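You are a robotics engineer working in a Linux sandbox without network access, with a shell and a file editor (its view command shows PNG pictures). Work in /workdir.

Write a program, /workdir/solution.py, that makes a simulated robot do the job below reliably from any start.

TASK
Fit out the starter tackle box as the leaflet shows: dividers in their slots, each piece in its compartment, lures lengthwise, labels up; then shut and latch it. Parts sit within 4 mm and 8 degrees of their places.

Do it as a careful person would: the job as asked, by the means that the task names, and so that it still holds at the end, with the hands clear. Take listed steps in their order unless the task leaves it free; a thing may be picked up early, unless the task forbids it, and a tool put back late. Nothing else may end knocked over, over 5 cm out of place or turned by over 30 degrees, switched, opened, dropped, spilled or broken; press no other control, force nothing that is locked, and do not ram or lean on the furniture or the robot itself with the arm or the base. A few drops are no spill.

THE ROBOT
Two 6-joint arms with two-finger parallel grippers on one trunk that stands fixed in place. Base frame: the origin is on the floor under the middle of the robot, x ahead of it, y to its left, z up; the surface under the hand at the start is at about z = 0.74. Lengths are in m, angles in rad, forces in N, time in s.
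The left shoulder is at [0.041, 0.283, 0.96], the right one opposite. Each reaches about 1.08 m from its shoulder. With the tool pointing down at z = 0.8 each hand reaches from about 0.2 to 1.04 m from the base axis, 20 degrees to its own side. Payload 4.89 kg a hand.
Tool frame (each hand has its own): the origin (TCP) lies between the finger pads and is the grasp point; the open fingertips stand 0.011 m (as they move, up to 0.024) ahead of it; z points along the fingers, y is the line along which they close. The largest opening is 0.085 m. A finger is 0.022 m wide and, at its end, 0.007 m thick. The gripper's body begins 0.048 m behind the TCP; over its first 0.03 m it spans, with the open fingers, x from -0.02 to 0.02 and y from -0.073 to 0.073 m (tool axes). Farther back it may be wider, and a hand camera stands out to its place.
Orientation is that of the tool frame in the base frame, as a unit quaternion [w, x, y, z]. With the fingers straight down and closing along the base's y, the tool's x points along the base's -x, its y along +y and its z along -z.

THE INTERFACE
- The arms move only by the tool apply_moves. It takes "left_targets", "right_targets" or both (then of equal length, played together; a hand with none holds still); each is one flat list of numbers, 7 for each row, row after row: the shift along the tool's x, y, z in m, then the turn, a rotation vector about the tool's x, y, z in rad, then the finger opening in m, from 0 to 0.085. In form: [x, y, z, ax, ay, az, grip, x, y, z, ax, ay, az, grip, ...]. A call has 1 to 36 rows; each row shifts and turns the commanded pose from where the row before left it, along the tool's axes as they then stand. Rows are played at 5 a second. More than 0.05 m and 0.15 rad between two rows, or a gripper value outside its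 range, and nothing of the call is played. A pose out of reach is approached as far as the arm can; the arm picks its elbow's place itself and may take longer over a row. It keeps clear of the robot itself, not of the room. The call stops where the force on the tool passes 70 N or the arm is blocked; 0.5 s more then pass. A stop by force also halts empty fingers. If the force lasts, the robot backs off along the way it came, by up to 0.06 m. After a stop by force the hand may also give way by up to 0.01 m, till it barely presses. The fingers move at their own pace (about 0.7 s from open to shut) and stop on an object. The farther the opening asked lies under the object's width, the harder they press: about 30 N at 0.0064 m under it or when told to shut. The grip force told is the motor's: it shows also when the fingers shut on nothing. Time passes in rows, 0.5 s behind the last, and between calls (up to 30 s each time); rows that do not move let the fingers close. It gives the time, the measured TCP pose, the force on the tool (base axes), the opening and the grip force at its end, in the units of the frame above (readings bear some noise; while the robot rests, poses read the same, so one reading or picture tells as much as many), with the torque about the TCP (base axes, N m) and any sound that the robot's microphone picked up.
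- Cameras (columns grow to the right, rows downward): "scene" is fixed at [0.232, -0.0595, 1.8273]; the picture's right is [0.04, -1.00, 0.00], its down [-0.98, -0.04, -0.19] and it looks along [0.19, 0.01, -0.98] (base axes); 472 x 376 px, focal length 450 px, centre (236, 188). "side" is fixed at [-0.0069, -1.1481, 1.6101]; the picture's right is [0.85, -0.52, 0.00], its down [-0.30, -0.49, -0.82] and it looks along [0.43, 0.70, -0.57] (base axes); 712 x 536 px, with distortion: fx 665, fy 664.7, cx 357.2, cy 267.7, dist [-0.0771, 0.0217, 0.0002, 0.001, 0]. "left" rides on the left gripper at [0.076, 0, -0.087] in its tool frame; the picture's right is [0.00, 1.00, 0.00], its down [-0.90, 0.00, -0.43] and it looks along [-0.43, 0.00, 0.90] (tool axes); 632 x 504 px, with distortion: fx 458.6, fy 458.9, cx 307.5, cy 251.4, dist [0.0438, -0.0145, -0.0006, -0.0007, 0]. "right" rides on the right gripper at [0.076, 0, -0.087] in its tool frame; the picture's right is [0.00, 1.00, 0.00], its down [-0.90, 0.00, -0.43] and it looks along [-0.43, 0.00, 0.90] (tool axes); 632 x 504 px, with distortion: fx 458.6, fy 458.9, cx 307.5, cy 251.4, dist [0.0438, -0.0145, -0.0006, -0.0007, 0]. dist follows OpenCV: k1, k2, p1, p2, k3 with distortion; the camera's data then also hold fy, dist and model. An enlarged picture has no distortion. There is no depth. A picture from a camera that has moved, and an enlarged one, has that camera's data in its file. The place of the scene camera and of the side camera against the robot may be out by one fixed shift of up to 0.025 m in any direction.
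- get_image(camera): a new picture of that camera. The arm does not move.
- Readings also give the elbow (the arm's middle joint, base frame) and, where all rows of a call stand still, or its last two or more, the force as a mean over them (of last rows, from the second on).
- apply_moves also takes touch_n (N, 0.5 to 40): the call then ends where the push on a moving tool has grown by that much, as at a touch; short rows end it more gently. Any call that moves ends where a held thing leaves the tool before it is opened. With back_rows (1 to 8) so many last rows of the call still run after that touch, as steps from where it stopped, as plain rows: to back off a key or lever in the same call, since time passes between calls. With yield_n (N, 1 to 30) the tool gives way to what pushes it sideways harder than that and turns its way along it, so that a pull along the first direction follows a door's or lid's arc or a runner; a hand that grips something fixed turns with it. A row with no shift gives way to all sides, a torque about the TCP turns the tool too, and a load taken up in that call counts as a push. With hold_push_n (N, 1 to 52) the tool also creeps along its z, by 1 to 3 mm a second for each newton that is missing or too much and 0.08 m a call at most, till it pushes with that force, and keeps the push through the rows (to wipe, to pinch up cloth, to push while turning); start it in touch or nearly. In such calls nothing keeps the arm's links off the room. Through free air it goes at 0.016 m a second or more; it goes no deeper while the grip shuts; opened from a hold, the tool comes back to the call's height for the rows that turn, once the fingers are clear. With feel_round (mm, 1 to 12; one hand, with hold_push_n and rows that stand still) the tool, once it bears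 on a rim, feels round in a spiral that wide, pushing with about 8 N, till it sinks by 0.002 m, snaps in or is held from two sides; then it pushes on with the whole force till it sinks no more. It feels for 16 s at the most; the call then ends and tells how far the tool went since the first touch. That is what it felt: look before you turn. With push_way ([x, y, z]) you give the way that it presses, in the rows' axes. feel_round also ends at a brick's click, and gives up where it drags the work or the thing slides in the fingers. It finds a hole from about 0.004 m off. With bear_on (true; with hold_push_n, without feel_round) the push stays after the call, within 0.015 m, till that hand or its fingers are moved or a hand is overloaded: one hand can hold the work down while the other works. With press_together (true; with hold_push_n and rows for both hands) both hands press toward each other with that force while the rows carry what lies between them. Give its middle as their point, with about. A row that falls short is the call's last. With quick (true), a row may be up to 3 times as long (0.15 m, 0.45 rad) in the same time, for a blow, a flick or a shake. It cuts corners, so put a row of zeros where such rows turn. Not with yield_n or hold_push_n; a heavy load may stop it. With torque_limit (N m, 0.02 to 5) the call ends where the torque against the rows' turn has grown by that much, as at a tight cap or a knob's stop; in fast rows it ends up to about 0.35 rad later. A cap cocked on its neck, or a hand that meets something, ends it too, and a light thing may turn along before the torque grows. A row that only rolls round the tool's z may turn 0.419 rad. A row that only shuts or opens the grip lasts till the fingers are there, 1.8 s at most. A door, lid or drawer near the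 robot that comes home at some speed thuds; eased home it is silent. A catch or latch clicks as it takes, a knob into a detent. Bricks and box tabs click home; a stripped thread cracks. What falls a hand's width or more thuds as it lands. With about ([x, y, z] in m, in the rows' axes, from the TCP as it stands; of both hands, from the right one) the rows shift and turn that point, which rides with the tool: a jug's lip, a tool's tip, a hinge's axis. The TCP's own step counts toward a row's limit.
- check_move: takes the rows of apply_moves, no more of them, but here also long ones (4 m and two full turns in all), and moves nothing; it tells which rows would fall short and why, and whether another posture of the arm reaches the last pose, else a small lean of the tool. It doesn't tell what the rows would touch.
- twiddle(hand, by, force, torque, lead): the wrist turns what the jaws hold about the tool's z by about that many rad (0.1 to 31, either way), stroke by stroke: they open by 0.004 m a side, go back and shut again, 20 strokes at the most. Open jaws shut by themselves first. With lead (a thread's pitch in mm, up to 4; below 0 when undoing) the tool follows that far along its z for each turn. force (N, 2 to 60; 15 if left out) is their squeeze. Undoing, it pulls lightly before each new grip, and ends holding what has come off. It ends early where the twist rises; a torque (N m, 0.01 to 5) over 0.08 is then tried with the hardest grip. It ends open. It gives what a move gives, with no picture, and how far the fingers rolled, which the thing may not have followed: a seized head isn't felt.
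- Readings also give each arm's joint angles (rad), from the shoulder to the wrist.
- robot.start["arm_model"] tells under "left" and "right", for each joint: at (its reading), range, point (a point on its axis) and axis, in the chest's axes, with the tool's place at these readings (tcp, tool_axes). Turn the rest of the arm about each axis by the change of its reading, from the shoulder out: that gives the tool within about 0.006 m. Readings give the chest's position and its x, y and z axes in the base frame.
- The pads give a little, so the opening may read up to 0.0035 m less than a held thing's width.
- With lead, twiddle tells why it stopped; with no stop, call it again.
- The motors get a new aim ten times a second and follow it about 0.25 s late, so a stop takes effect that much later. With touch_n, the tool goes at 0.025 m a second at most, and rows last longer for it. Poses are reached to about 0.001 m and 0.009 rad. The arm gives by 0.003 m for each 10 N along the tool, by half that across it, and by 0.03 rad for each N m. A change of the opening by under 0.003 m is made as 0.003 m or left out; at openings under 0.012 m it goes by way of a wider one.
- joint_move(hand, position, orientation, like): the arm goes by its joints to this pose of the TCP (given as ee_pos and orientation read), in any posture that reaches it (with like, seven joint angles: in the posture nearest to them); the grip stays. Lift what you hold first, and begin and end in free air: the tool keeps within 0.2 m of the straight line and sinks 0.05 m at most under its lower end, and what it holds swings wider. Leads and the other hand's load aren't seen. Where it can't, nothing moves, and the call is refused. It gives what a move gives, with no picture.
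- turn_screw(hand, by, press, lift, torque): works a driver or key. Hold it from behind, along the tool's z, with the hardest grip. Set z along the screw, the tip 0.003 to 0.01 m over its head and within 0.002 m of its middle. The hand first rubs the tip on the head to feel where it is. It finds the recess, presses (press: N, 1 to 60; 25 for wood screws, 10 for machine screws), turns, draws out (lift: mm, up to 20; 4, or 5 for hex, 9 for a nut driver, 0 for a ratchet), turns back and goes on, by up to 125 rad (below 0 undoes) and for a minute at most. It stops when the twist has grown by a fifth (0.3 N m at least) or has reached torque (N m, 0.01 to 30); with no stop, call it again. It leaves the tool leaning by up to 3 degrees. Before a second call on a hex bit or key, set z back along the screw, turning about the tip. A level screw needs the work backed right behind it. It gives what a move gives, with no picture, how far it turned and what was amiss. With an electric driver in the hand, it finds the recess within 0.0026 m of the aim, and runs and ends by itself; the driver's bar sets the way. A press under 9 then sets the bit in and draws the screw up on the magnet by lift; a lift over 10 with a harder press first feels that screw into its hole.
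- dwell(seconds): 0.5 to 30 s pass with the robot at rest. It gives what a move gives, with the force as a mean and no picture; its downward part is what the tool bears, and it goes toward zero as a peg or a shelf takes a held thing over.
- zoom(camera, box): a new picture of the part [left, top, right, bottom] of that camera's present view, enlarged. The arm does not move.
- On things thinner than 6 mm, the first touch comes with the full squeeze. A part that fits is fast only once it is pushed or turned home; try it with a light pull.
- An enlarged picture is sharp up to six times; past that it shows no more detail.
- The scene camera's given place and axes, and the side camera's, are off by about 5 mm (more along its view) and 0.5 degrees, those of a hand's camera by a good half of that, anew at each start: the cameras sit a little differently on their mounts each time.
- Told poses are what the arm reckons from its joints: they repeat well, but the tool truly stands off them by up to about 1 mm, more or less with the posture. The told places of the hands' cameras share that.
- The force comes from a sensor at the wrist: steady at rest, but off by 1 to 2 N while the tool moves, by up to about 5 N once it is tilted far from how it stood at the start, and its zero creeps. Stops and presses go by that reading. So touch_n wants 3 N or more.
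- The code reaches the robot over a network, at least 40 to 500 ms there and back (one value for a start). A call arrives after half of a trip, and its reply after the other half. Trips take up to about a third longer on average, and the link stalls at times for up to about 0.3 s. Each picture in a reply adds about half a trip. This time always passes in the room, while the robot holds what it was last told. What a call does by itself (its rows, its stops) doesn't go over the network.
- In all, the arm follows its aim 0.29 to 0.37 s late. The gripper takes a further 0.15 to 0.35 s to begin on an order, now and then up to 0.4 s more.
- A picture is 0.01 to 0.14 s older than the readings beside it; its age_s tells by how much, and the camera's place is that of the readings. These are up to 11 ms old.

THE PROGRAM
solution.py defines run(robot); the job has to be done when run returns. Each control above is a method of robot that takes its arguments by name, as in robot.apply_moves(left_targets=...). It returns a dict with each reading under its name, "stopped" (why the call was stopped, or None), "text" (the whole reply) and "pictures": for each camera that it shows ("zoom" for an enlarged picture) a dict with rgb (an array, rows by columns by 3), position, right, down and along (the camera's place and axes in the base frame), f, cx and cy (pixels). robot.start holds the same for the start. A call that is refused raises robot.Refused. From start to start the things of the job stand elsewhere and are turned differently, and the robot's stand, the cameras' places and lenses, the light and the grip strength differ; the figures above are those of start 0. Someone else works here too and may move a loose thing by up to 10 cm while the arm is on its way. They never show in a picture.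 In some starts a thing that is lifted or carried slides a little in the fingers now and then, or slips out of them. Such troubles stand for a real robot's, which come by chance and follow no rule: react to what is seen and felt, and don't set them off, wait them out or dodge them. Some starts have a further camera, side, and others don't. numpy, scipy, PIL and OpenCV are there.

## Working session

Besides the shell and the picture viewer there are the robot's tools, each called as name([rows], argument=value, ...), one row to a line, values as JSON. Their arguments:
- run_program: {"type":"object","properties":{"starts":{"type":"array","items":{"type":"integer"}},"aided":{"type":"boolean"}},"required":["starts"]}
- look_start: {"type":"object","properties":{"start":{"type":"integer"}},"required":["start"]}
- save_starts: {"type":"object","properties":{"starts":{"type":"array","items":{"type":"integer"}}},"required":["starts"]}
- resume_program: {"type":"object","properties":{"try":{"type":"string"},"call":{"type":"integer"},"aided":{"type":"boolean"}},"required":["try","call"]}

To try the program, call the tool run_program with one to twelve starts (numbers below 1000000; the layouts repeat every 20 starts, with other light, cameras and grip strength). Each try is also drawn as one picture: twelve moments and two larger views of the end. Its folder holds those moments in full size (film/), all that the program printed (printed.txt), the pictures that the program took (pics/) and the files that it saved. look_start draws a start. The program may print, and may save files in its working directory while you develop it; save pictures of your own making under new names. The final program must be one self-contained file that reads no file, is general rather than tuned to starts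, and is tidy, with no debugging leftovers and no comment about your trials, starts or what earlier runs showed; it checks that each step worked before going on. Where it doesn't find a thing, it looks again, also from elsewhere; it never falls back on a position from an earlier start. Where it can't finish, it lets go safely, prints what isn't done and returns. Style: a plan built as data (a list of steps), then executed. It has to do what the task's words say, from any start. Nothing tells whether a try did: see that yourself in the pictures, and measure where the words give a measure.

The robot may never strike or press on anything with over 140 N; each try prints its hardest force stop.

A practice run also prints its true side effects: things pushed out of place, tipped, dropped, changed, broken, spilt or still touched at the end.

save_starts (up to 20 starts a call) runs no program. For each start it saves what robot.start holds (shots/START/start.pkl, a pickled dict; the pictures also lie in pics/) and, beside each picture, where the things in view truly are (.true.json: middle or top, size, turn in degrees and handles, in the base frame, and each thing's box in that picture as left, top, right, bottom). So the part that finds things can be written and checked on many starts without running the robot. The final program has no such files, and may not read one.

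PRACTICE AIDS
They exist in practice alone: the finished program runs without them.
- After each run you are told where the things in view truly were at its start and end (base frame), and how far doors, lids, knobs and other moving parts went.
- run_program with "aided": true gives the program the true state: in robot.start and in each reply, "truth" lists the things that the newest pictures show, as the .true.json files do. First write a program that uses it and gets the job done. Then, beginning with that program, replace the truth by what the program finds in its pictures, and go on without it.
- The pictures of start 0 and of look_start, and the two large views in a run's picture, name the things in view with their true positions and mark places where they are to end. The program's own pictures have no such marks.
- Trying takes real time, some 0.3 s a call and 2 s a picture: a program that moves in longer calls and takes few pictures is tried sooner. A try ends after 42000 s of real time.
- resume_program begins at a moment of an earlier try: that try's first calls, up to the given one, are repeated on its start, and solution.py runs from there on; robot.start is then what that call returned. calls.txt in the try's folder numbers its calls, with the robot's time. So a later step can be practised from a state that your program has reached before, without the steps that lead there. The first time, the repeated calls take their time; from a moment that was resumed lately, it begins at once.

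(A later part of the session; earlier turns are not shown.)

```bash
cd /workdir && cat src/00_head.py src/35_poses.py
```

```text
"""Fit out the starter tackle box as its leaflet shows, then shut and latch it.

The job is the list PLAN at the end of the file. Everything is found with the
hand cameras, which are calibrated on the box before the work begins.

A tool pose is six numbers: x, y, z, lean about the base's x and y, and yaw.
Box axes: u to the right, v from the latch to the hinge, z up from the table.
"""
from collections import Counter, namedtuple
from itertools import cycle, product, takewhile

import cv2
import numpy as np
from scipy import ndimage
from scipy.optimize import least_squares
from scipy.spatial.transform import Rotation

HANDS = ("left", "right")
TABLE = 0.74
TABLE_DEPTH = 0.69
ALL_ROUND = np.arange(12) * np.pi / 6
UP = np.array([0.0, 0.0, 1.0])

# The box.
BOX_HALF = np.array([0.1125, 0.093])
RIM, FLOOR, WALL = 0.040, 0.004, 0.003
CHANNELS = {"front": -0.061, "middle": 0.0, "back": 0.061}
SLOTS = {1: -0.05475, 2: -0.01825, 3: 0.01825, 4: 0.05475}
HINGE = np.array([0.094, 0.042])
TAB_LENGTH, TAB_U = 0.199, 0.070
LID_OPEN = np.radians(136)
LATCH_HINGE = np.array([-0.096, 0.014])
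# The least force that raises one side of the box. Of the parts, only the sinker weighs as much.
BOX_LIFT = 1.9

# The leaflet on its stand, and the coloured marks on it (colour, depth behind
# the foot edge, offset to the left of its middle, height).
LEAFLET_WIDTH, LEAFLET_HEIGHT, LEAFLET_LEAN = 0.42, 0.305, np.radians(30)
LEAFLET_MARKS = (("blue", 0.113, 0.157, 0.201), ("pink", 0.077, 0.158, 0.137),
                 ("purple", 0.040, 0.139, 0.075), ("red", 0.077, 0.080, 0.138),
                 ("green", 0.077, -0.015, 0.137), ("yellow", 0.040, -0.041, 0.075))

# The rack of dividers, and a wooden bar that is only in the way.
RACK_HALF, RACK_PITCH, RACK_TOP, RACK_FLOOR = np.array([0.102, 0.035]), 0.034, 0.016, 0.005
BAR_HALF = np.array([0.060, 0.0175])

# The parts. The fingertips hold one `depth` under its top. A lure's width includes its hooks,
# so its body's `axis` is off the middle, and `hold` is how far toward its head the fingers
# take it so that they miss the ribs of unused slots. A tin's label bears a `ring`, and its
# `rims` are the radius and height of each edge and the colour above it. `relief` is how
# much it counts that the part is lighter than what lies round it. A shape with a `remedy`
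# stands in for a part that has fallen over, and tells what is done once that is picked.
Part = namedtuple("Part", "kind colours length width height depth hold axis ring relief rims remedy",
                  defaults=[0.0, 0.0, 0.0, 0.0, (), None])
HAND_OVER, SET_ASIDE = "hand over", "set aside"


def tin(colour, width, ring, *rims):
    return Part("tin", (colour,), width, width, rims[-1][1], 0.006, ring=ring,
                rims=tuple(rim if len(rim) == 3 else (*rim, colour) for rim in rims))


PIECES = {
    "leader spool": tin("blue", 0.044, 0.0154, (0.022, 0), (0.022, 0.0025, "white"), (0.022, 0.0155), (0.022, 0.018)),
    "bead jar": tin("pink", 0.042, 0.0144, (0.020, 0), (0.021, 0.020), (0.021, 0.029)),
    "hook tin": tin("yellow", 0.042, 0.0162, (0.020, 0, "cream"), (0.021, 0.013), (0.021, 0.020)),
    "green crankbait": Part("lure", ("green",), 0.073, 0.0275, 0.016, 0.013, hold=0.0055, axis=0.003),
    "purple crankbait": Part("lure", ("purple",), 0.073, 0.0275, 0.016, 0.013, hold=-0.0055, axis=0.003),
    "split shot tin": tin("dark", 0.042, 0.0162, (0.020, 0, "cream"), (0.021, 0.013), (0.021, 0.020)),
    "popper": Part("lure", ("white",), 0.092, 0.0256, 0.019, 0.016, axis=0.003),
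    "bobber": Part("ball", ("red", "white"), 0.0322, 0.030, 0.031, 0.021),
    "sinker": Part("ball", ("dark",), 0.0273, 0.025, 0.026, 0.0185),
}
DIVIDER = Part("divider", ("orange",), 0.057, 0.002, 0.035, 0.015)
# A divider whose face is turned up may glare.
GLARING = DIVIDER._replace(colours=("orange", "salmon"))
LID = Part("lid", ("white",), *2 * BOX_HALF, 0.004, 0.0)
DIVIDERS = [f"divider {number}" for number in range(1, 7)]
PARTS = {**PIECES, **dict.fromkeys(DIVIDERS, DIVIDER)}

# A lure's body, by the lure's length: places along it and half widths there, in mm.
LURE_BODIES = {0.073: ((-37.5, -34, -23.5, -10, 3.5, 19, 27, 30), (1.8, 3.3, 5.6, 8.6, 11.1, 10.1, 6.1, 3.1)),
               0.092: ((-46, -41, -19, 10, 29, 46, 48), (1.8, 3.4, 6.8, 10.2, 9.8, 8.5, 7.5))}

# Ranges of hue (degrees), saturation and lightness, with the table's colour as the standard.
COLOURS = {
    "wood": ((45, 80), (0.22, 0.52), (-0.9, 0.6)),
    "table": ((40, 80), (0.10, 0.70), (-1.7, 9)),
    "rim": ((80, 140), (0.08, 0.70), (-9, 9)),
    "rack": ((30, 67), (0.47, 9), (-9, -0.15)),
    "orange": ((32, 68), (0.75, 9), (-9, 9)),
    "salmon": ((25, 52), (0.60, 0.9), (-0.45, 9)),
    "overexposed orange": ((25, 75), (0.50, 9), (-0.45, 9)),
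    "olive": ((82, 135), (0.15, 0.70), (-9, -0.45)),
    "yellow": ((74, 91), (0.70, 9), (-9, 9)),
    "green": ((91, 145), (0.70, 9), (-1.2, 9)),
    "blue": ((205, 265), (0.18, 9), (-9, 9)),
    "purple": ((280, 322), (0.22, 9), (-9, 9)),
    "pink": ((323, 348), (0.25, 9), (-9, 9)),
    "red": ((352, 385), (0.60, 9), (-9, 9)),
    "dark": ((-999, 999), (-1, 0.19), (-9, -0.20)),
    "white": ((-999, 999), (-1, 0.19), (-0.15, 9)),
    "cream": ((-999, 999), (-1, 0.45), (-0.7, 9)),
}
# Typical tints: log red over green, and log green over blue.
TINTS = {"orange": (0.6, 1.0), "yellow": (0.2, 1.4), "green": (-0.3, 1.1), "blue": (-0.3, -0.6),
         "purple": (0.4, -0.5), "pink": (0.8, -0.4), "red": (1.4, 0.3), "dark": (0.03, 0.0),
         "white": (0.0, 0.0), "cream": (0.1, 0.15), "salmon": (0.6, 0.55)}
NEUTRAL = np.array([-0.15, -0.30])


class Trouble(Exception):
    """A step did not work out as planned."""


# ---------------------------------------------------------------- geometry

def wrap(angle):
    return (angle + np.pi) % (2 * np.pi) - np.pi


def unit(angle):
    return np.stack([np.cos(angle), np.sin(angle)], -1)


def turn(vector):
    return Rotation.from_rotvec(np.array(vector, float)).as_matrix()


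def spin(yaw):
    return turn([0, 0, yaw])


class Frame:
    """A place and a heading on the table, or on something `level` above it. Things that
    have fallen over have `axes` of their own."""

    def __init__(self, x, y, yaw, level=0.0, axes=None):
        self.xy, self.yaw, self.level = np.array([x, y], float), float(yaw), level
        self.origin = np.array([x, y, TABLE + level])
        self.axes = spin(yaw) if axes is None else axes

    def world(self, points):
        return self.origin + np.asarray(points, float) @ self.axes.T

    def local(self, points):
        return (np.asarray(points, float) - self.origin) @ self.axes

    def shifted(self, du, dv, dyaw=0.0, up=0.0):
        return Frame(*self.world([du, dv, 0])[:2], self.yaw + dyaw, self.level + up)

    def carried(self, start, end):
        """This frame, moved as the frame `start` is moved to `end`."""
        return frame_of(end.world(start.local(self.origin)), end.axes @ start.axes.T @ self.axes)

    def covers(self, points, half):
        return (abs(self.local(points)[..., :2]) < half).all(-1)

    @property
    def upright(self):
        return bool(self.axes[2, 2] > 0.98)


def frame_of(origin, axes):
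    return Frame(*origin[:2], np.arctan2(axes[1, 0], axes[0, 0]), origin[2] - TABLE, axes)


def centre_of(part, frame):
    return frame.world([0, 0, part.height / 2])


def frame_about(part, centre, axes):
    return frame_of(centre - axes[:, 2] * part.height / 2, axes)


def pose(point, yaw, lean=(0.0, 0.0)):
    """Tool pose; the wrist leans toward the level vector `lean`, by its length in rad."""
    return np.array([*point, -lean[1], lean[0], yaw], float)


def tool_axes(poses):
    poses = np.asarray(poses, float)
    zero = np.zeros(poses.shape[:-1])
    lean = turn(np.stack([poses[..., 3], poses[..., 4], zero], -1))
    return lean @ turn(np.stack([zero, zero, poses[..., 5]], -1)) * [-1, 1, -1]


def pose_of(point, axes):
    up = -axes[:, 2]
    tilt = np.arctan2(np.hypot(up[0], up[1]), up[2])
    lean = tilt * unit(np.arctan2(up[1], up[0]))
    level = turn([lean[1], -lean[0], 0]) @ axes
    return pose(point, np.arctan2(-level[1, 0], -level[0, 0]), lean)


def moved(tool, shift):
    return tool + np.r_[shift, 0, 0, 0]


def backed(tool, distance):
    """The pose drawn back along its fingers."""
    return moved(tool, -distance * tool_axes(tool)[:, 2])


def finger_tip(opening):
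    """How far the fingertips stand ahead of the TCP."""
    return 0.0237 - 0.0127 * (opening / 0.085) ** 2.8


def between(waypoints, step=0.048, swing=0.145):
    """Poses along straight lines through the waypoints, the first one left out."""
    poses = []
    for a, b in zip(waypoints, waypoints[1:]):
        size = max(np.linalg.norm((b - a)[:3]) / step, np.linalg.norm((b - a)[3:]) / swing)
        count = int(np.ceil(size - 1e-6))
        poses += [a + (b - a) * k / count for k in range(1, count + 1)]
    return np.array(poses or [waypoints[-1]])


# ---------------------------------------------------------------- where the hands go

Fork = namedtuple("Fork", "hand side flip low high")
Grasp = namedtuple("Grasp", "name hand turn lean way fork lid", defaults=[0, None, LID_OPEN])
Load = namedtuple("Load", "shape frame tool")

HOVER = 0.07
MEETINGS = np.array([[0.52, 0.0, 1.06], [0.50, 0.0, 1.18]])
LEANS = (0, 0.15, -0.15, 0.35, -0.35)
PARK = {hand: pose(np.array([0.40, -0.47, 1.10]) * mirror(hand), 0) for hand in HANDS}
# Views of the table: x, y for the left hand, y for the right hand, and lean.
SURVEY = ((0.44, 0.36, -0.40, 0.33), (0.60, 0.36, -0.40, 0.15),
          (0.62, 0.24, -0.30, -0.2), (0.60, 0.12, -0.17, 0.15), (0.44, 0.12, -0.17, 0.33))
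SURVEY_HEIGHT = 1.20
# How far the wrist may lean toward the latch and toward the hinge while it guides the lid.
FORK_LEANS = ((-0.78, 0.3), (-0.78, 0.0), (-0.65, 0.0), (-0.65, -0.15), (-0.5, -0.15),
              (-0.4, -0.3), (-0.2, 0.0), (0.0, 0.0))


def tip_height(part, lean=0.0):
    """How far over a part's foot the fingertips hold it."""
    height = part.height - part.depth
    return max(height, 0.002 + 0.011 * abs(lean)) if part.kind == "lure" else height


def open_width(part):
    return part.width + {"divider": 0.016, "lure": 0.022, "plate": 0.009}.get(part.kind, 0.016)


def shut_width(part):
    return 0.004 if part.width > 0.012 else 0.0


def release_width(part):
    """Tins drop straightest from fingers that open wide; beside a lure there is no room."""
    return part.width + {"tin": 0.025, "ball": 0.007, "lure": 0.0022}.get(part.kind, 0.012)


def ways_to_hold(part, frame):
    """The shapes by which a part can be picked, each with its frame, the best first. A part
    that has fallen over is picked like an upright one of another shape."""
    def stand_in(kind, axes, remedy, depth=part.depth):
        length, width, height = abs(axes.T @ frame.axes) @ [part.length, part.width, part.height]
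        shape = part._replace(kind=kind, length=length, width=width, height=height, depth=depth, remedy=remedy)
        return shape, frame_about(shape, centre_of(part, frame), axes)

    def pinch(along, width):
        shape = part._replace(kind="pinch", width=width, hold=0.0, remedy=SET_ASIDE)
        return shape, frame_about(shape, frame.world([along, part.axis, part.height / 2]), spin(frame.yaw))

    x, y, z = frame.axes.T
    if part.kind == "lure":
        pinches = [pinch(part.length / 2 - 0.014, 0.021), pinch(0.0, 0.034), pinch(-0.02, 0.034)]
        return [(part, frame)] * frame.upright + pinches
    if part.kind == "divider" and y[2] > 0.5:
        others = [stand_in("plate", np.c_[x, -z, y] @ spin(yaw), SET_ASIDE, 0.005) for yaw in (0, 0.75, -0.75)]
        return [stand_in("plate", np.c_[z, x, y], HAND_OVER, 0.005), *others]
    if part.kind == "divider" and frame.upright:
        return [(part, frame), stand_in("divider", frame.axes, SET_ASIDE, 0.005)]
    if part.kind != "tin" or frame.upright:
        return [(part, frame)]
    if abs(z[2]) < 0.7:
        return [stand_in("wheel", np.c_[y, z, x], HAND_OVER, depth) for depth in (0.012, 0.0055)]
    return [stand_in("tin", frame.axes, SET_ASIDE) if z[2] > 0 else stand_in("tin", np.c_[-x, y, -z], HAND_OVER)]


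def grasp_turns(part):
    return ALL_ROUND if part.kind in ("tin", "ball") else (0, np.pi)


def grasp_pose(part, frame, turn_by, lean):
    """The tool pose that holds a part, turned against it by `turn_by` and leaning along its x."""
    axes = frame.axes @ tool_axes(pose([0, 0, 0], turn_by, lean * unit(turn_by)))
    return backed(pose_of(frame.world([part.hold, 0, tip_height(part, lean)]), axes), finger_tip(part.width))


def place_turns(part, turn_by, lean):
    """The turns against its place with which a part can be put there. Beside a lure the
    fingers must not lean toward the ribs."""
    if part.kind == "lure":
        toward_head = lean * np.cos(turn_by)
        return [turn_by] if (toward_head * part.hold >= 0 if part.hold else abs(lean) < 0.17) else []
    return {"tin": ALL_ROUND, "ball": (-np.pi / 2, np.pi / 2), "divider": (0, np.pi)}[part.kind]


def drop_height(part, lean):
    """How far over the box's floor the fingers have to let a part go."""
    return RIM + 0.0015 + 0.011 * abs(lean) - FLOOR - tip_height(part) if part.kind == "tin" else 0.0


def load_shape(part, frame, tool):
    """Balls in the tool frame that cover a held part."""
    half = np.array([part.length, part.width, part.height]) / 2
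    radius = {"tin": 0.012, "divider": 0.0065}.get(part.kind, half[2])
    reach = np.maximum(half - 0.7 * radius, 0) * [1, 1, part.kind == "divider"]
    points = half * UP + list(product(*(np.unique(np.linspace(-1, 1, count) * size)
                                        for count, size in zip((7, 3, 4), reach))))
    return np.c_[(frame.world(points) - tool[:3]) @ tool_axes(tool), np.full(len(points), radius)]


def carried(tool, start, end):
    """The tool pose that takes what the tool holds from one frame to another."""
    return pose_of(end.world(start.local(tool[:3])), end.axes @ start.axes.T @ tool_axes(tool))


def tool_frame(tool):
    return frame_of(tool[:3], tool_axes(tool))


def stacked(tool, *rises):
    return np.array([moved(tool, [0, 0, rise]) for rise in rises])


def meeting_frames(part, taker, point):
    """Poses in mid-air in which a part's top is turned toward the hand that takes it over."""
    side = -mirror(taker)[1] * np.pi / 2
    for tilt, way, yaw in product((0.6, 0.8, 1.0, 1.5), (0, 0.4, -0.4, 0.7, -0.7), ALL_ROUND):
        axes = tool_axes(pose([0, 0, 0], yaw, tilt * unit(side + way))) * [-1, 1, -1]
        yield frame_about(part, point, axes)


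def fingertip_pose(point, yaw, lean):
    """The pose in which the lowest edge of the shut fingers is at a point's height."""
    return backed(pose(point + [0, 0, 0.011 * abs(lean)], yaw, lean * unit(yaw)), finger_tip(0))


def summit(part, frame):
    """The middle of what is highest on a part, or of a divider that lies nearly flat."""
    if part.kind == "divider" and frame.axes[2, 1] > 0.9:
        return centre_of(part, frame) + UP * part.width / 2
    points = frame.world(surface(part))
    top = points[:, 2].max()
    return np.r_[points[points[:, 2] > top - 0.002, :2].mean(0), top]


def footprint(name):
    return np.array([PARTS[name].length, PARTS[name].width]) / 2


def part_block(name, frame):
    half = footprint(name)
    return upright_block(name, frame, [*-half, 0], [*half, PARTS[name].height])


def fork_track(box, fork, angles):
    """Poses and openings that keep a tab of the lid loosely between the fingers. The
    opening changes in jerks, so it stays the same while the lid comes home."""
    poses, openings = [], []
    for angle in angles:
        lean = np.clip(angle - np.pi / 2, fork.low, fork.high)
        slant, widest = (min(abs(value - np.pi / 2 - lean), 1.0) for value in (angle, angle * (angle > 0.35)))
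        openings.append(max(0.016, 0.014 * np.tan(widest) + 0.003 / np.cos(widest) + 0.004))
        tab = lid_point(angle, fork.side * TAB_U, TAB_LENGTH - 0.005 / np.cos(slant) - 0.004 * np.sin(slant))
        tool = pose(box.world(tab), box.yaw + fork.flip * np.pi, lean * unit(box.yaw + np.pi / 2))
        poses.append(backed(tool, finger_tip(openings[-1]) - 0.007))
    poses = np.array(poses)
    poses[:, 5] = unwound(fork.hand, poses[0])[5]
    return poses, np.array(openings)


def flap_track(box, hand, u, quarter):
    """Poses in which the shut fingers roll the latch's flap from open to upright."""
    angles = np.radians(np.arange(10, 91, 5))
    cos, sin = np.cos(angles), np.sin(angles)
    outmost = np.maximum(0.032 * cos + 0.0015 * sin, 0.029 * cos + 0.0075 * sin)
    heights = np.minimum(LATCH_HINGE[1] + 0.032 * sin - 0.0135, 0.034) + finger_tip(0)
    poses = np.array([pose(box.world([u, LATCH_HINGE[0] - out - 0.0125, z]), box.yaw + quarter * np.pi / 2)
                      for out, z in zip(outmost, heights)])
    poses[:, 5] = unwound(hand, poses[0])[5]
    return poses


def backing_pose(box, hand, flip):
    """The open fingers stand behind the box's back wall."""
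    point = box.world([0, BOX_HALF[1] + 0.012, 0.022 + finger_tip(0.07)])
    return unwound(hand, pose(point, box.yaw + np.pi / 2 + flip * np.pi))
```

```bash
cd /workdir && cat src/40_bench.py
```

```text
# ---------------------------------------------------------------- looking

class Bench:
    """What is known of the table, and the ways of looking at it. Parts that are `fallen`
    may lie any way up."""

    def __init__(self, robot):
        self.robot, self.arms = robot, Arms(robot)
        self.fix = {hand: np.zeros(6) for hand in HANDS}
        self.wood = dict.fromkeys(HANDS)
        self.table = self.leaflet = self.box = self.rack = self.bar = None
        self.lid, self.fork = LID_OPEN, None
        self.parts, self.seen, self.last_seen, self.overview = dict(PARTS), {}, {}, {}
        self.fallen, self.searches = set(), Counter()

    def blocks(self, *left_out, lid=None):
        """Everything that the arms have to keep clear of."""
        blocks = room_blocks(self.table[0].xy[0] - self.table[1][0]) + leaflet_blocks(self.leaflet)
        blocks += box_blocks(self.box, self.lid if lid is None else lid)
        blocks += [upright_block("rack", frame, [*-half, 0], [*half, RACK_TOP])
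                   for frame, half in ((self.rack, RACK_HALF), (self.bar, BAR_HALF)) if frame]
        blocks += [part_block(name, frame) for name, frame in self.seen.items()
                   if name in self.fallen or not self.in_box(frame)]
        return [block for block in blocks if block.name not in left_out]

    def solids(self, *left_out, lid=None):
        """The same, with the box open: its walls and what is in it."""
        inside = [part_block(name, frame) for name, frame in self.seen.items() if name not in left_out]
        return self.blocks("box", *left_out, *self.seen, lid=lid) + wall_blocks(self.box) + inside

    def in_box(self, frame):
        return bool(self.box.covers(frame.origin, BOX_HALF))

    def in_rack(self, frame):
        return bool(self.rack and self.rack.covers(frame.origin, RACK_HALF))

    def ground(self, frame):
        """How high over the table a thing lies at that place."""
        return RACK_TOP if self.in_rack(frame) else FLOOR if self.in_box(frame) else 0.0

    def place(self, name):
        u, v, yaw = PLACES[name]
        return self.box.shifted(u, v, yaw, FLOOR)

    def lose(self, name, frame, fallen=False):
        self.seen.pop(name, None)
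        self.last_seen[name] = frame
        if fallen:
            self.fallen.add(name)

    # ------------------------------------------------------------ getting about

    def go(self, hand, goal, grip=None, rest=2, near=0.02):
        """Takes a clear way to the goal; if there is none from here, it parks and sets the fingers first."""
        def way_to(tool):
            return self.arms.route(hand, tool, self.blocks(), max(self.arms.gap(hand), grip or 0))

        way = way_to(goal)
        if way is None:
            self.arms.travel(hand, way_to(PARK[hand]), grip, 4, near)
            way = way_to(goal)
        self.arms.travel(hand, way, grip, rest, near)

    def park(self, hand):
        busy = self.fork and self.fork.hand == hand
        if not busy and np.linalg.norm((self.arms.aim[hand] - PARK[hand])[:3]) > 0.02:
            self.go(hand, PARK[hand], rest=0)

    def first_clear(self, hand, poses, opening=None):
        """The first of the poses that the hand can get to, if any."""
        blocks = self.blocks()
        return next((tool for tool in poses if self.arms.clearance(hand, tool, blocks, opening)[0] > 0.003
                     and self.arms.route(hand, tool, blocks, opening)), None)

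    def free_hands(self, point):
        """The hands that don't hold the lid, the nearer one first."""
        hands = [hand for hand in HANDS if not (self.fork and self.fork.hand == hand)]
        return sorted(hands, key=lambda hand: np.linalg.norm(self.arms.aim[hand][:3] - point))

    # ------------------------------------------------------------ taking pictures

    def picture(self, hand):
        arms = self.arms
        return Picture(self.robot.get_image(camera=hand)["pictures"][hand], arms.measured(hand),
                       arms.gap(hand), self.fix[hand], arms.load[hand], self.wood[hand])

    def in_sight(self, point, tool):
        """Whether the camera sees the point past the leaflet and the open lid."""
        camera = tool[:3] + tool_axes(tool) @ CAMERA_AT
        line = np.c_[point + np.linspace(0.2, 1, 20)[:, None] * (camera - point), np.full(20, 0.015)]
        return all(gap_to_block(line, block) > 0 for block in self.blocks()
                   if block.name == "leaflet" or (block.name == "lid" and self.lid))

    def view(self, point, distance, pitch=0.3, turn_by=0.0, hand=None, yaw=None):
        """A picture of a point from the clear side that is nearest to `turn_by` off `yaw`,
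        or else off the hand's own yaw."""
        for hand in [hand] if hand else self.free_hands(point):
            self.park(other_hand(hand))
            grip = None if self.arms.holds(hand) else 0.085
            swings = [way * (turn_by + more) for more in (0, 0.5, 1, 1.6, 2.4, 3.1) for way in (1, -1)]
            heading = self.arms.aim[hand][5] if yaw is None else yaw
            views = (looking_at(point, distance + farther, heading + swing, max(pitch, slant))
                     for farther, slant in ((0, 0), (0.03, 0.45), (0.08, 0.7), (0.1, 0.95)) for swing in swings)
            tool = self.first_clear(hand, (tool for tool in views if self.in_sight(point, tool)), opening=grip)
            if tool is not None:
                self.go(hand, tool, grip=grip, near=0.1)
                return self.picture(hand)
        raise Trouble("there is no place to look from")

    def views_of(self, point, distance, pitch, yaws):
        return [self.view(point, distance, pitch, yaw=yaw) for yaw in yaws]

    def views_of_table(self):
        """Each hand's pictures of its half of the table."""
        arms, pictures = self.arms, {hand: [] for hand in HANDS}
        for hand in HANDS if self.box else ():
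            self.park(hand)
        for x, *sides, lean in SURVEY:
            paths = {}
            for hand, y in zip(HANDS, sides):
                goal = unwound(hand, pose([x, y, SURVEY_HEIGHT], 0, (lean, 0)))
                risen = moved(arms.aim[hand], [0, 0, SURVEY_HEIGHT - arms.aim[hand][2]])
                paths[hand] = between([arms.aim[hand], risen, goal])
            arms.play(paths, dict.fromkeys(HANDS, 0.085), rest=1)
            for hand in HANDS:
                pictures[hand].append(self.picture(hand))
        return pictures

    def views_under_lid(self):
        return self.views_of(self.box.world([0, 0.17, 0]), 0.32, 0.8, self.box.yaw - ALL_ROUND[:7:3])

    def mask(self, pictures, *names):
        """Masks out the leaflet, the lid and the things named."""
        for picture, block in product(pictures, self.solids()):
            if block.name in ("leaflet", "lid", *names):
                picture.cover(block, 0.003 if block.name in DIVIDERS else 0.006)
        return pictures

    def hidden(self, picture, points):
        """Which points the rack or the box's walls hide from a picture."""
        def channel(spots):
            return np.round(self.box.local(spots)[..., 1] / CHANNELS["back"] + 2) * self.box.covers(spots, BOX_HALF)

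        height = points[..., 2] - TABLE
        behind_rack = self.rack.covers(picture.slide(points, TABLE + RACK_TOP), RACK_HALF - 0.001)
        behind_wall = channel(points) != channel(picture.slide(points, TABLE + RIM))
        return (behind_rack & (height < RACK_TOP - 0.002)) | (behind_wall & (height < RIM))

    def chart(self, pictures):
        """A plan of the table top, to look for things that have no known place."""
        for picture in self.mask(pictures, "latch", *DIVIDERS):
            picture.cover(upright_block("hinge", self.box, [-0.115, *HINGE], [0.115, *HINGE + 0.01]), 0.004)
        chart = Chart(pictures, self.table[0].xy, self.table[1] + 0.03)
        chart.wanted = self.table[0].covers(chart.points, self.table[1] - 0.01)
        for name, frame in self.seen.items():
            if name in PIECES:
                chart.rule_out(frame, footprint(name) + 0.008)
        return chart

    # ------------------------------------------------------------ the first look round

    def survey(self):
        """Finds the table, the leaflet and the box, and learns how each camera sees the table's wood."""
        self.overview = self.views_of_table()
        chart = Chart(sum(self.overview.values(), []), step=0.004)
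        (leaflet, leaflet_score), (box, box_score) = find_leaflet(chart), find_box(chart)
        if leaflet_score < 0.2 or box_score < 0.5:
            raise Trouble("the box or its leaflet is not in sight")
        self.table, self.leaflet, self.box = find_table(chart), leaflet, box
        top = self.table[0].world(grid(*self.table[1] - 0.03, 0.01, 0))
        for hand, pictures in self.overview.items():
            samples = [picture.sample(top) for picture in self.mask(pictures)]
            self.wood[hand] = table_colour(np.concatenate([logs[free] for logs, free in samples]))
            for picture in pictures:
                picture.balance(self.wood[hand])

    def take_stock(self):
        """Notes where the parts are."""
        pictures = sum(self.overview.values(), [])
        self.note(self.chart(pictures))
        if self.rack is None or len(self.seen) < len(PARTS):
            self.note(self.chart(pictures + self.views_under_lid()))
        if self.rack is None:
            self.overview = self.views_of_table()
            raise Trouble("the rack is not in sight")

    def note(self, chart):
        """Notes the things that the chart shows and that have no known place yet."""
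        if self.rack is None:
            rack, score = find_wooden(chart, RACK_HALF)
            if score > 0.2:
                self.rack = rack
                self.seen.update({name: rack.shifted((k - 2.5) * RACK_PITCH, 0, np.pi / 2, RACK_FLOOR)
                                  for k, name in enumerate(DIVIDERS)})
        for name, part in PIECES.items():
            frame, score = (None, 0) if name in self.seen else find_part(chart, part)
            if score > 0.3:
                showing = [picture for picture in chart.pictures if picture.sample(frame.origin[None])[1][0]]
                if part.kind == "lure" and showing:
                    frame, _ = fit_upright(showing, part, frame, 0.012)
                self.seen[name] = frame
                chart.rule_out(frame, footprint(name) + 0.008)
        if self.rack and self.bar is None:
            chart.rule_out(self.rack, RACK_HALF + 0.04)
            bar, score = find_wooden(chart, BAR_HALF)
            self.bar = bar if score > 0.3 else None

    def calibrate(self, hand):
        self.park(other_hand(hand))
        views = [pose(self.box.world([*-0.02 * unit(yaw), 0.15]), self.box.yaw + yaw)
                 for yaw in np.arange(4) * np.pi / 2]
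        views = sorted((unwound(hand, view) for view in views), key=lambda view: view[5])
        views.insert(2, moved(views[1], spin(views[1][5]) @ [0, 0.05, 0.10]))
        pictures = []
        for view in views:
            view = self.first_clear(hand, [view, moved(view, [0, 0, 0.04])])
            if view is not None:
                self.go(hand, view, grip=0.085)
                pictures.append(self.picture(hand))
        fix, box, agreeing = calibrate(pictures, self.box)
        if agreeing < 0.7:
            self.seek_box(hand)
            raise Trouble(f"the {hand} camera's views of the box do not agree")
        self.fix[hand], self.box = fix, box
        for picture in self.overview[hand]:
            picture.correct(fix)

    # ------------------------------------------------------------ keeping track of box and rack

    def take_along(self, is_inside, start, end):
        """Moves the parts in the box, or in the rack, from one frame to another."""
        for name, frame in self.seen.items():
            if is_inside(frame):
                self.seen[name] = frame.carried(start, end)

    def move_box(self, box):
        self.take_along(self.in_box, self.box, box)
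        self.box = box

    def move_rack(self, rack):
        self.take_along(self.in_rack, self.rack, rack)
        self.rack = rack

    def seek_rack(self):
        """Finds the rack anew in case it has been moved."""
        chart = Chart([self.view(self.rack.origin, 0.46, 0.1)], self.rack.xy, (0.25, 0.25))
        rack, score = find_wooden(chart, RACK_HALF)
        if score > 0.3 and np.linalg.norm(rack.xy - self.rack.xy) > 0.012:
            self.move_rack(rack.shifted(0, 0, np.pi * (np.cos(rack.yaw - self.rack.yaw) < 0)))

    def follow_box(self, picture, reach=0.005):
        """Updates the box's pose from a picture, if that shows it near where it was."""
        box = fit_box(picture, self.box, reach) if self.lid else fit_shut_box(picture, self.box, reach)
        if box:
            self.move_box(box)
        return box is not None

    def seek_box(self, hand):
        """Finds the box roughly after it has been moved."""
        chart = Chart([self.view(self.box.origin, 0.46, 0.1, hand=hand)], self.box.xy, (0.3, 0.3))
        box, score = find_box(chart, self.box.yaw + np.arange(-1, 1, 0.03))
        if score > 0.5:
            self.move_box(box)

    def check_box(self, hand, reach=0.005):
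        """Updates the box's pose, from where the hand is if it can; gives the picture that shows it."""
        picture = self.picture(hand)
        return picture if self.follow_box(picture, reach) else self.look_at_box(hand)

    def look_at_box(self, hand=None):
        """Finds the box anew from above; gives the picture that shows it."""
        for attempt in range(4):
            from_latch = None if self.lid else self.box.yaw + np.pi / 2
            picture = self.view(self.box.world([0, -0.01, 0]), 0.28, 0.3, 0.6 * (attempt % 2), hand, from_latch)
            if self.follow_box(picture, 0.012) and self.follow_box(picture, 0.003):
                return picture
            if attempt == 1:
                self.seek_box(hand)
        raise Trouble("the box does not look as it should")

    # ------------------------------------------------------------ keeping track of the parts

    def locate(self, name, pictures, frame, reach):
        """Notes a part's pose if the pictures show it upright near `frame`."""
        part = self.parts[name]
        found = recognise(pictures, shaded(part) if name in PIECES and self.in_box(frame) else part, frame, reach)
        if found and name in DIVIDERS and name not in self.last_seen:
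            self.move_rack(self.rack.carried(frame, found))
        if found:
            self.seen[name] = found
        return found is not None

    def examine_upright(self, name, frame):
        part, pictures = self.parts[name], []
        for turn_by in (0.0, 1.6, 1.6):
            pictures.append(self.view(centre_of(part, frame), 0.25, 0.1, turn_by))
            if self.in_box(frame) and not self.follow_box(pictures[-1]):
                self.look_at_box()
            enough = part.kind == "tin" or len(pictures) > 1
            if enough and self.locate(name, pictures[-2:], frame, 0.014):
                return True
        return False

    def examine_all_round(self, name, frame):
        if self.in_box(frame):
            self.look_at_box()
        pictures = self.views_of(frame.origin, 0.24, 0.3 if self.in_box(frame) else 0.6, frame.yaw + ALL_ROUND[1::3])
        for picture in pictures:
            picture.hides = self.hidden
        if name in PIECES:
            solids = self.solids("leaflet", "lid", "latch")
            self.parts[name], found = fit_fallen(self.mask(pictures), self.parts[name], frame, solids, self.ground)
        else:
            lump = carve(self.mask(pictures, "latch", *DIVIDERS), GLARING, frame)
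            found = len(lump) > 100 and fit_divider(pictures, lump, self.ground(Frame(*lump.mean(0)[:2], 0)))
        if found:
            self.seen[name] = found
        return bool(found)

    def examine(self, name, frame):
        """Looks closely at a place from several sides, and notes the part if it is there."""
        frame = Frame(*frame.xy, frame.yaw, self.ground(frame))
        if name in DIVIDERS or name in self.fallen:
            return self.examine_all_round(name, frame)
        return self.examine_upright(name, frame)

    def pick_out(self, name, pictures):
        """Examines the likeliest places for a part in the pictures until it is found."""
        chart, looks = self.chart(pictures), [PARTS[name]]
        if name in self.fallen and PARTS[name].kind == "tin":
            looks += [PARTS[name]._replace(colours=(colour,)) for colour in ("white", "dark")]
        for _ in range(3):
            frame, score = max((find_part(chart, look) for look in looks), key=lambda match: match[1])
            if score < 0.25:
                break
            if self.examine(name, frame):
                return True
            chart.rule_out(frame, footprint(name) + 0.008)
        return False

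    def search(self, name):
        """Finds a part that is not where it was: near that place first, then everywhere."""
        self.searches[name] += 1
        last = self.last_seen.get(name)
        halves = [self.box.shifted(u, 0) for u in (-0.055, 0.055)] * (name in self.fallen and name in PIECES)
        if last:
            near = [last] + [half for half in halves if np.linalg.norm(half.xy - last.xy) < 0.2]
            if any(self.examine(name, frame) for frame in near):
                return
            if self.pick_out(name, self.views_of(last.origin, 0.38, 0.15, ALL_ROUND[:4:3])):
                return
        if not (self.pick_out(name, sum(self.views_of_table().values(), []))
                or self.pick_out(name, self.views_under_lid())):
            self.fallen.add(name)
            raise Trouble(f"the {name} is nowhere to be seen")
```

```bash
cd /workdir && ls runs | tail -30; ls runs/062_start357 runs/062_start357/pics | head -30; cat runs/062_start357/printed.txt | head -30; ls dev; cat dev/common.py dev/a2.py dev/r5.py dev/mkres.py; cat src/*.py | diff - solution.py && echo same
```

```text
058_start262
058_start265
058_start274
058_start286
058_start295
058_start331
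058_start339
058_start341
058_start343
058_start349
059_start262
059_start268
059_start281
059_start290
059_start331
059_start349
060_start331
061_start331
062_start350
062_start351
062_start352
062_start353
062_start354
062_start355
062_start356
062_start357
062_start358
062_start359
062_start360
062_start361
runs/062_start357:
calls.txt
film
film.png
pics
printed.txt
solution.py

runs/062_start357/pics:
000_left.json
000_left.png
000_right.json
000_right.png
000_scene.json
000_scene.png
000_side.json
000_side.png
002_left.json
002_left.png
003_right.json
003_right.png
006_left.json
006_left.png
007_right.json
007_right.png
009_left.json
009_left.png
010_right.json
010_right.png
012_left.json
stow divider 6: the left hand did not get there: stopped in row 4 (left hand): the held thing left the tool; the commanded pose is now the measured one
stow divider 6: the divider 6 has slipped out
make room round the divider 6: no fingertip can get onto the divider 6
stow divider 6: no hand can take the divider 6 where it seems to be
make room round the divider 6: no fingertip can get onto the divider 6
stow divider 6: no hand can take the divider 6 where it seems to be
make room round the divider 6: no fingertip can get onto the divider 6
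stow divider 6: no hand can take the divider 6 where it seems to be
make room round the divider 6: no fingertip can get onto the divider 6
stow divider 6: no hand can take the divider 6 where it seems to be
make room round the divider 6: no fingertip can get onto the divider 6
stow divider 6: no hand can take the divider 6 where it seems to be
make room round the divider 6: no fingertip can get onto the divider 6
stow divider 6: no hand can take the divider 6 where it seems to be
make room round the divider 6: no fingertip can get onto the divider 6
stow divider 6: no hand can take the divider 6 where it seems to be
make room round the divider 6: no fingertip can get onto the divider 6
stow divider 6: no hand can take the divider 6 where it seems to be
make room round the divider 6: no fingertip can get onto the divider 6
stow divider 6: no hand can take the divider 6 where it seems to be
make room round the divider 6: no fingertip can get onto the divider 6
stow divider 6: no hand can take the divider 6 where it seems to be
make room round the divider 6: no fingertip can get onto the divider 6
stow divider 6: no hand can take the divider 6 where it seems to be
make room round the divider 6: no fingertip can get onto the divider 6
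stow divider 6: no hand can take the divider 6 where it seems to be
make room round the divider 6: no fingertip can get onto the divider 6
stow divider 6: no hand can take the divider 6 where it seems to be
make room round the divider 6: no fingertip can get onto the divider 6
stow divider 6: no hand can take the divider 6 where it seems to be
a1.py
a2.py
align.py
c1.py
c2.py
common.py
d1.py
d2.py
d3.py
drops.py
e1.py
ed.py
endpics.py
ev.py
evs.py
fin.py
fix61.pkl
flat.pkl
flat.py
head.py
held.pkl
held.py
j1.py
j2.py
j3.py
judge.py
l1.py
l2.py
l3.py
l4.py
lint.py
m1.py
mk_close.py
mkbox.py
mkres.py
mont.py
p1.py
p2.py
p3.py
p4.py
r314.py
r5.py
r6.py
r7.py
r8.py
rooms.pkl
slots.pkl
slots.py
strip.py
t1.py
t307.py
t_aim.py
t_ball.py
t_ballpic.py
t_box.py
t_box1.py
t_box2.py
t_box3.py
t_box4.py
t_box5.py
t_box6.py
t_box7.py
t_box8.py
t_cal.py
t_cal2.py
t_close.py
t_col.py
t_cr.py
t_dim.py
t_div.py
t_div1.py
t_div2.py
t_div3.py
t_fallen.py
t_flat.py
t_follow.py
t_fork.py
t_inbox.py
t_inhand.py
t_inhand2.py
t_jolt.py
t_kin.py
t_lat.py
t_lid.py
t_meet.py
t_plan.py
t_put.py
t_rack.py
t_rad.py
t_rad2.py
t_rad3.py
t_route.py
t_route2.py
t_route3.py
t_slot.py
t_slot2.py
t_smoke.py
t_stock.py
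t_survey.py
t_tins.py
t_tones.py
t_wood.py
tones.pkl
v1.py
x.py
xlib.py
import sys,time; sys.path.insert(0,'/workdir')
import tools; exec(tools.src())
np.set_printoptions(precision=2,suppress=True,linewidth=170)
def named(truth):
    out={}; k=0; c=0
    for t in truth:
        n=t['name']
        if n=='divider': n=f'divider {k}'; k+=1
        elif n=='crankbait': n=('green crankbait','purple crankbait')[c]; c+=1
        elif 'box' in n: n='box'
        elif 'sinker' in n: n='sinker'
        out[n]=t
    return out
def tframe(t): return Frame(*t['centre'][:2],np.radians(t['yaw']))
def surveys():
    for run in ('008','012'):
        for s,L in tools.logs(run).items():
            yield s,[Picture(e['pic'],e['tool'],e['gap']) for e in L if e['name']=='survey'],named(L[0]['truth'])
def named(truth):
    out={}; k=1; c=0
    for t in truth:
        n=t['name']
        if n=='divider': n=f'divider {k}'; k+=1
        elif n=='crankbait': n=('green crankbait','purple crankbait')[c]; c+=1
        elif n.endswith('tackle box'): n='box'
        elif 'sinker' in n: n='sinker'
        out[n]=t
    return out
def rgb(e):
    r=e['pic']['rgb']; return r if r.ndim==3 else cv2.imdecode(r,1)[...,::-1].copy()
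def mkpic(e,hide=True):
    d=dict(e['pic']); d['rgb']=rgb(e); p=Picture(d,e['tool'],e['gap'],e['fix'],e['load'] if hide else np.zeros((0,4)),e['wood']); p.data=d; return p
import glob,pickle
def load(run,s): return pickle.load(open(glob.glob(f'/workdir/runs/{run}_start{s}/log.pkl')[0],'rb'))
def starts(run): return sorted(int(f.split('start')[1].split('/')[0]) for f in glob.glob(f'/workdir/runs/{run}_start*/log.pkl'))
def relog(run,s):
    L=load(run,s)
    for hand in HANDS:
        E=[e for e in L if e['hand']==hand]; S=[e for e in E if e['name'] in('views_of_table','survey_pictures')][:5 if run!='020' else 4]
        w=np.median([mkpic({**e,'wood':None}).table for e in S],0)
        for e in E: e['wood']=w
    return L
def fake(run,s,e,L):
    """a Job in the state of log entry e"""
    class R: start=tools.start(0)
    job=Job(R()); room=pickle.load(open(glob.glob(f'/workdir/runs/{run}_start{s}/room.pkl')[0],'rb'))
    job.table=(Frame(*room['table'][0],0),room['table'][1]); job.leaflet=Frame(*room['leaflet']); job.box=Frame(*e['box'])
    T={}
    for x in L:
        if x['time']<=e['time'] and len([t for t in x['truth'] if t['name']=='divider'])==6: T.update(named(x['truth']))
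    T0=named(L[0]['truth']); job.rack=Frame(*np.mean([T0[n]['centre'][:2] for n in DIVIDERS],0),np.radians(T0['divider 1']['yaw']))
    for n in PARTS:
        t=T[n]; job.seen[n]=Frame(*t['centre'][:2],np.radians(t['yaw'])+np.pi/2*(n in DIVIDERS),t['foot_top_z'][0]-TABLE)
    for h in HANDS: job.arms.aim[h]=PARK[h].copy()
    job.arms.aim[e['hand']]=e['tool'].copy()
    return job
def state(run,s,e,L=None):
    class R: start=tools.start(0)
    job=Job(R()); room=pickle.load(open(glob.glob(f'/workdir/runs/{run}_start{s}/room.pkl')[0],'rb'))
    job.table=(Frame(*room['table'][0],0),room['table'][1]); job.leaflet=Frame(*room['leaflet']); job.box=Frame(*e['box'])
    job.seen={n:frame_of(*v) for n,v in e['seen'].items()}; job.arms.aim={h:PARK[h].copy() for h in HANDS}; job.lid=e['lid']
    if e.get('rack'): job.rack=Frame(*e['rack'])
    elif L: T0=named(L[0]['truth']); job.rack=Frame(*np.mean([T0[n]['centre'][:2] for n in DIVIDERS],0),np.radians(T0['divider 1']['yaw']))
    return job


import pickle, traceback, inspect, builtins
EV=open('events.txt','w')
def print(*a): builtins.print(*a,file=EV,flush=True)
np.set_printoptions(precision=1,suppress=True,linewidth=170)
def named(truth):
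    out={}; k=1; c=0
    for t in truth:
        n=t['name']
        if n=='divider': n=f'divider {k}'; k+=1
        elif n=='crankbait': n=('green crankbait','purple crankbait')[c]; c+=1
        elif n.endswith('tackle box'): n='box'
        elif 'sinker' in n: n='sinker'
        out[n]=t
    return out
def tframe(t): return Frame(*t['centre'][:2],np.radians(t['yaw']))
LOG=[]; Plain=Job
class Job(Plain):
    tag=''; truth={}
    def __init__(self,robot):
        job=self
        class R:
            def __getattr__(s,n): return getattr(robot,n)
            def apply_moves(s,**k):
                r=robot.apply_moves(**k)
                if r['stopped'] and 'as was asked' not in r['stopped']: print('  %.0f STOP'%r['time'],r['stopped'][:110])
                for l in r['text'].split('\n'):
                    if 'heard' in l: print('  %.0f'%r['time'],l)
                return r
            def get_image(s,**k):
                r=robot.get_image(**k); job.rawpic=r['pictures'][k['camera']]; job.raw=r.get('truth',[]); job.truth=named(job.raw); return r
        super().__init__(R())
    def now(self): return '  %.0f'%self.arms.reading['time']
    def picture(self,hand):
        p=super().picture(hand); d=dict(self.rawpic); st=[f.function for f in inspect.stack()[1:6] if f.function not in('view','<listcomp>','views_of')]
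        d['rgb']=cv2.imencode('.jpg',d['rgb'][...,::-1],[cv2.IMWRITE_JPEG_QUALITY,95,cv2.IMWRITE_JPEG_SAMPLING_FACTOR,cv2.IMWRITE_JPEG_SAMPLING_FACTOR_444])[1]
        LOG.append(dict(name=st[0],by=st[1],part=self.tag,hand=hand,pic=d,truth=self.raw,tool=p.tool,gap=self.arms.gap(hand),fix=self.fix[hand],load=self.arms.load[hand],wood=self.wood[hand],seen={n:(f.origin,f.axes) for n,f in self.seen.items()},time=self.arms.reading['time'],lid=self.lid,rack=self.rack and (*self.rack.xy,self.rack.yaw),box=self.box and (*self.box.xy,self.box.yaw)))
        return p
    def attempt(self,step):
        self.tag=step.arguments[0] if step.arguments else step.action; print('%.0f >'%self.arms.reading['time'],describe(step))
        ok=super().attempt(step)
        if 'box' in self.truth and self.tag in PIECES and self.tag in self.truth:
            B=tframe(self.truth['box']); t=self.truth[self.tag]; print('  RESULT',self.tag,(B.local(t['centre'])[:2]-PLACES[self.tag][:2])*1e3,'yaw %.0f tilt %.0f'%(np.degrees(wrap(np.radians(t['yaw'])-B.yaw)),t['tilt']),'boxerr',B.local(self.box.origin)[:2]*1e3)
        if step.action=='take_stock' and self.box: print('  seen',len(self.seen),'rack',self.rack and self.rack.xy*1e3,'bar',self.bar and self.bar.xy*1e3)
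        pickle.dump(dict(table=self.table and (self.table[0].xy,self.table[1]),leaflet=self.leaflet and (*self.leaflet.xy,self.leaflet.yaw)),open('room.pkl','wb'))
        return ok
    def carry_out(self,step):
        try: super().carry_out(step)
        except Trouble: raise
        except Exception: print('  Error',traceback.format_exc()[-600:]); raise
    def hand_over(self):
        print(self.now(),'hand over'); super().hand_over(); self.picture(self.grasp.hand); self.inhand()
    def see_held_divider(self,frame):
        f=super().see_held_divider(frame); t=min([t for t in self.raw if t['name']=='divider'],key=lambda t:np.linalg.norm(t['centre']-frame.origin))
        print('  held: before',(centre_of(DIVIDER,frame)-t['centre'])@frame.axes*1e3,'after',(centre_of(DIVIDER,f)-t['centre'])@frame.axes*1e3,'turn',np.degrees(Rotation.from_matrix(frame.axes.T@f.axes).as_rotvec())); return f
    def inhand(self):
        g=self.grasp; tool=self.arms.measured(g.hand); c=[t for t in self.raw if np.linalg.norm(t['centre']-tool[:3])<.06]
        if c: print('  inhand',(c[0]['centre']-tool[:3])@tool_axes(tool)*1e3,'tilt',c[0]['tilt'],'tool %.0f'%np.degrees(np.hypot(*tool[3:5])))
    def examine_all_round(self,name,frame):
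        ok=super().examine_all_round(name,frame); D=[t for t in self.raw if t['name']=='divider'] if name in DIVIDERS else [self.truth[name]] if name in self.truth else []
        if ok and D:
            f=self.seen[name]; c=centre_of(PARTS[name],f); t=min(D,key=lambda t:np.linalg.norm(t['centre']-c)); e=(c-t['centre'])*1e3
            print(self.now(),'ALLERR' if np.linalg.norm(e)>4 else 'all',name,e,'tilt %.0f true %.0f'%(np.degrees(np.arccos(f.axes[2,2])),t['tilt']),'box',self.box.local(c)*1e3,self.ways(name)[0][0].kind)
        else: print(self.now(),'MISS all',name,'at',self.box.local(frame.origin)*1e3,'true',[(self.box.local(t['centre'])*1e3,t['tilt']) for t in D if name in PIECES])
        return ok
    def pick(self,g):
        print(self.now(),'pick',g.hand,self.ways(g.name)[g.way][0].kind,g.way,'lean',g.lean,g.fork and round(np.degrees(g.lid)) or '','room %.1f'%(self.grasp_room(g)*1e3)); super().pick(g)
    def lift_free(self,g,shape,unloaded):
        ok=super().lift_free(g,shape,unloaded); print(self.now(),'lift',g.name,ok,'%.1f N'%(self.arms.weigh(g.hand)-unloaded)); return ok
    def drag(self,name,shift,turn_by):
        print(self.now(),'drag',name,shift@self.box.axes*1e3,'%.0f'%np.degrees(turn_by)); super().drag(name,shift,turn_by)
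    def set_aside(self):
        print(self.now(),'set aside'); super().set_aside()
    def locate(self,name,pictures,frame,reach):
        ok=super().locate(name,pictures,frame,reach)
        if not ok: print(self.now(),'MISS',name,len(pictures))
        elif name in PIECES and name in self.truth:
            e=(self.seen[name].xy-self.truth[name]['centre'][:2])*1e3
            if np.linalg.norm(e)>2.5: print(self.now(),'LOCERR',name,e,len(pictures))
        return ok
    def follow_box(self,picture,reach=.005):
        old=self.box; ok=super().follow_box(picture,reach); d=np.linalg.norm(old.xy-self.box.xy)
        if not ok or d>.002: print(self.now(),'BOX',ok,'%.1f'%(d*1e3),inspect.stack()[1].function)
        return ok
    def touch_down(self,*a):
        r=super().touch_down(*a); print(self.now(),'touch %.1f'%(r[1]*1e3)); return r
_se=slot_error
def slot_error(p,f):
    e=_se(p,f)
    if e>.001: print('  slot error %.1f'%(e*1e3))
    return e
_run=run
def run(robot):
    try: _run(robot)
    except Exception: print(traceback.format_exc()); builtins.print('CRASH')
    pickle.dump(LOG,open('log.pkl','wb'))
_i2=Job.__init__
def _rig(self,robot):
    _i2(self,robot); self.lose('divider 3',self.place('divider 3'),True)
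Job.__init__=_rig; PLAN[:]=[PLAN[0][:1]]; PATIENCE=1200; ROUNDS=1
"""mkres.py RUN START STEP-TEXT [extra.py]: writes solution.py that goes on from the step's beginning; prints the call number"""
exec(open('/workdir/dev/common.py').read())
run,s,text=sys.argv[1:4]; d=glob.glob(f'/workdir/runs/{run}_start{s}')[0]; nth=0
if '#' in text: text,nth=text.split('#'); nth=int(nth)
lines=[l for l in open(d+'/events.txt') if ' > ' in l]; k=[i for i,l in enumerate(lines) if l.strip().endswith('> '+text)][nth]; t0=float(lines[k].split()[0])
calls=[(int(l.split()[0]),float(l.split()[1])) for l in open(d+'/calls.txt') if l[0].isdigit()]
call=[c for c,t in calls if t<=t0+.5][-1]; L=load(run,s); room=pickle.load(open(d+'/room.pkl','rb'))
before=[e for e in L if e['time']<=t0+.5]; e=next((x for x in L if x['time']>t0+.5),L[-1]); T0=named(L[0]['truth'])
seen={**e['seen']}
rack=e.get('rack') or (*np.mean([T0[n]['centre'][:2] for n in DIVIDERS],0),np.radians(T0['divider 1']['yaw']))
f=lambda a:np.round(a,6).tolist()
st=dict(fix={h:f([x for x in L if x['hand']==h][-1]['fix']) for h in HANDS},wood={h:f([x for x in L if x['hand']==h][-1]['wood']) for h in HANDS},table=[f(x) for x in room['table']],leaflet=f(room['leaflet']),box=f(e['box']),rack=f(rack),lid=float(e['lid']),seen={n:[f(x) for x in v] for n,v in seen.items()},first=text,nth=nth)
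open('/workdir/solution.py','w').write(tools.src()+open('/workdir/dev/a2.py').read()+f'\nST={st!r}\n'+'''
_init=Job.__init__
def _resumed(self,robot):
    _init(self,robot); self.fix={h:np.array(v) for h,v in ST['fix'].items()}; self.wood={h:np.array(v) for h,v in ST['wood'].items()}
    self.table=(Frame(*ST['table'][0],0),np.array(ST['table'][1])); self.leaflet=Frame(*ST['leaflet']); self.box=Frame(*ST['box']); self.rack=Frame(*ST['rack']); self.lid=ST['lid']
    self.seen={n:frame_of(np.array(o),np.array(a)) for n,(o,a) in ST['seen'].items()}
Job.__init__=_resumed
_k=[k for k,st in enumerate(PLAN) if ST['first'] in map(describe,st)][-1 if ST['nth'] else 0]
PLAN[:]=[PLAN[_k][list(map(describe,PLAN[_k])).index(ST['first']):]]+PLAN[_k+1:]
'''+''.join(open(x).read() for x in sys.argv[4:]))
print(d.split('/')[-1],'call',call)
same
```

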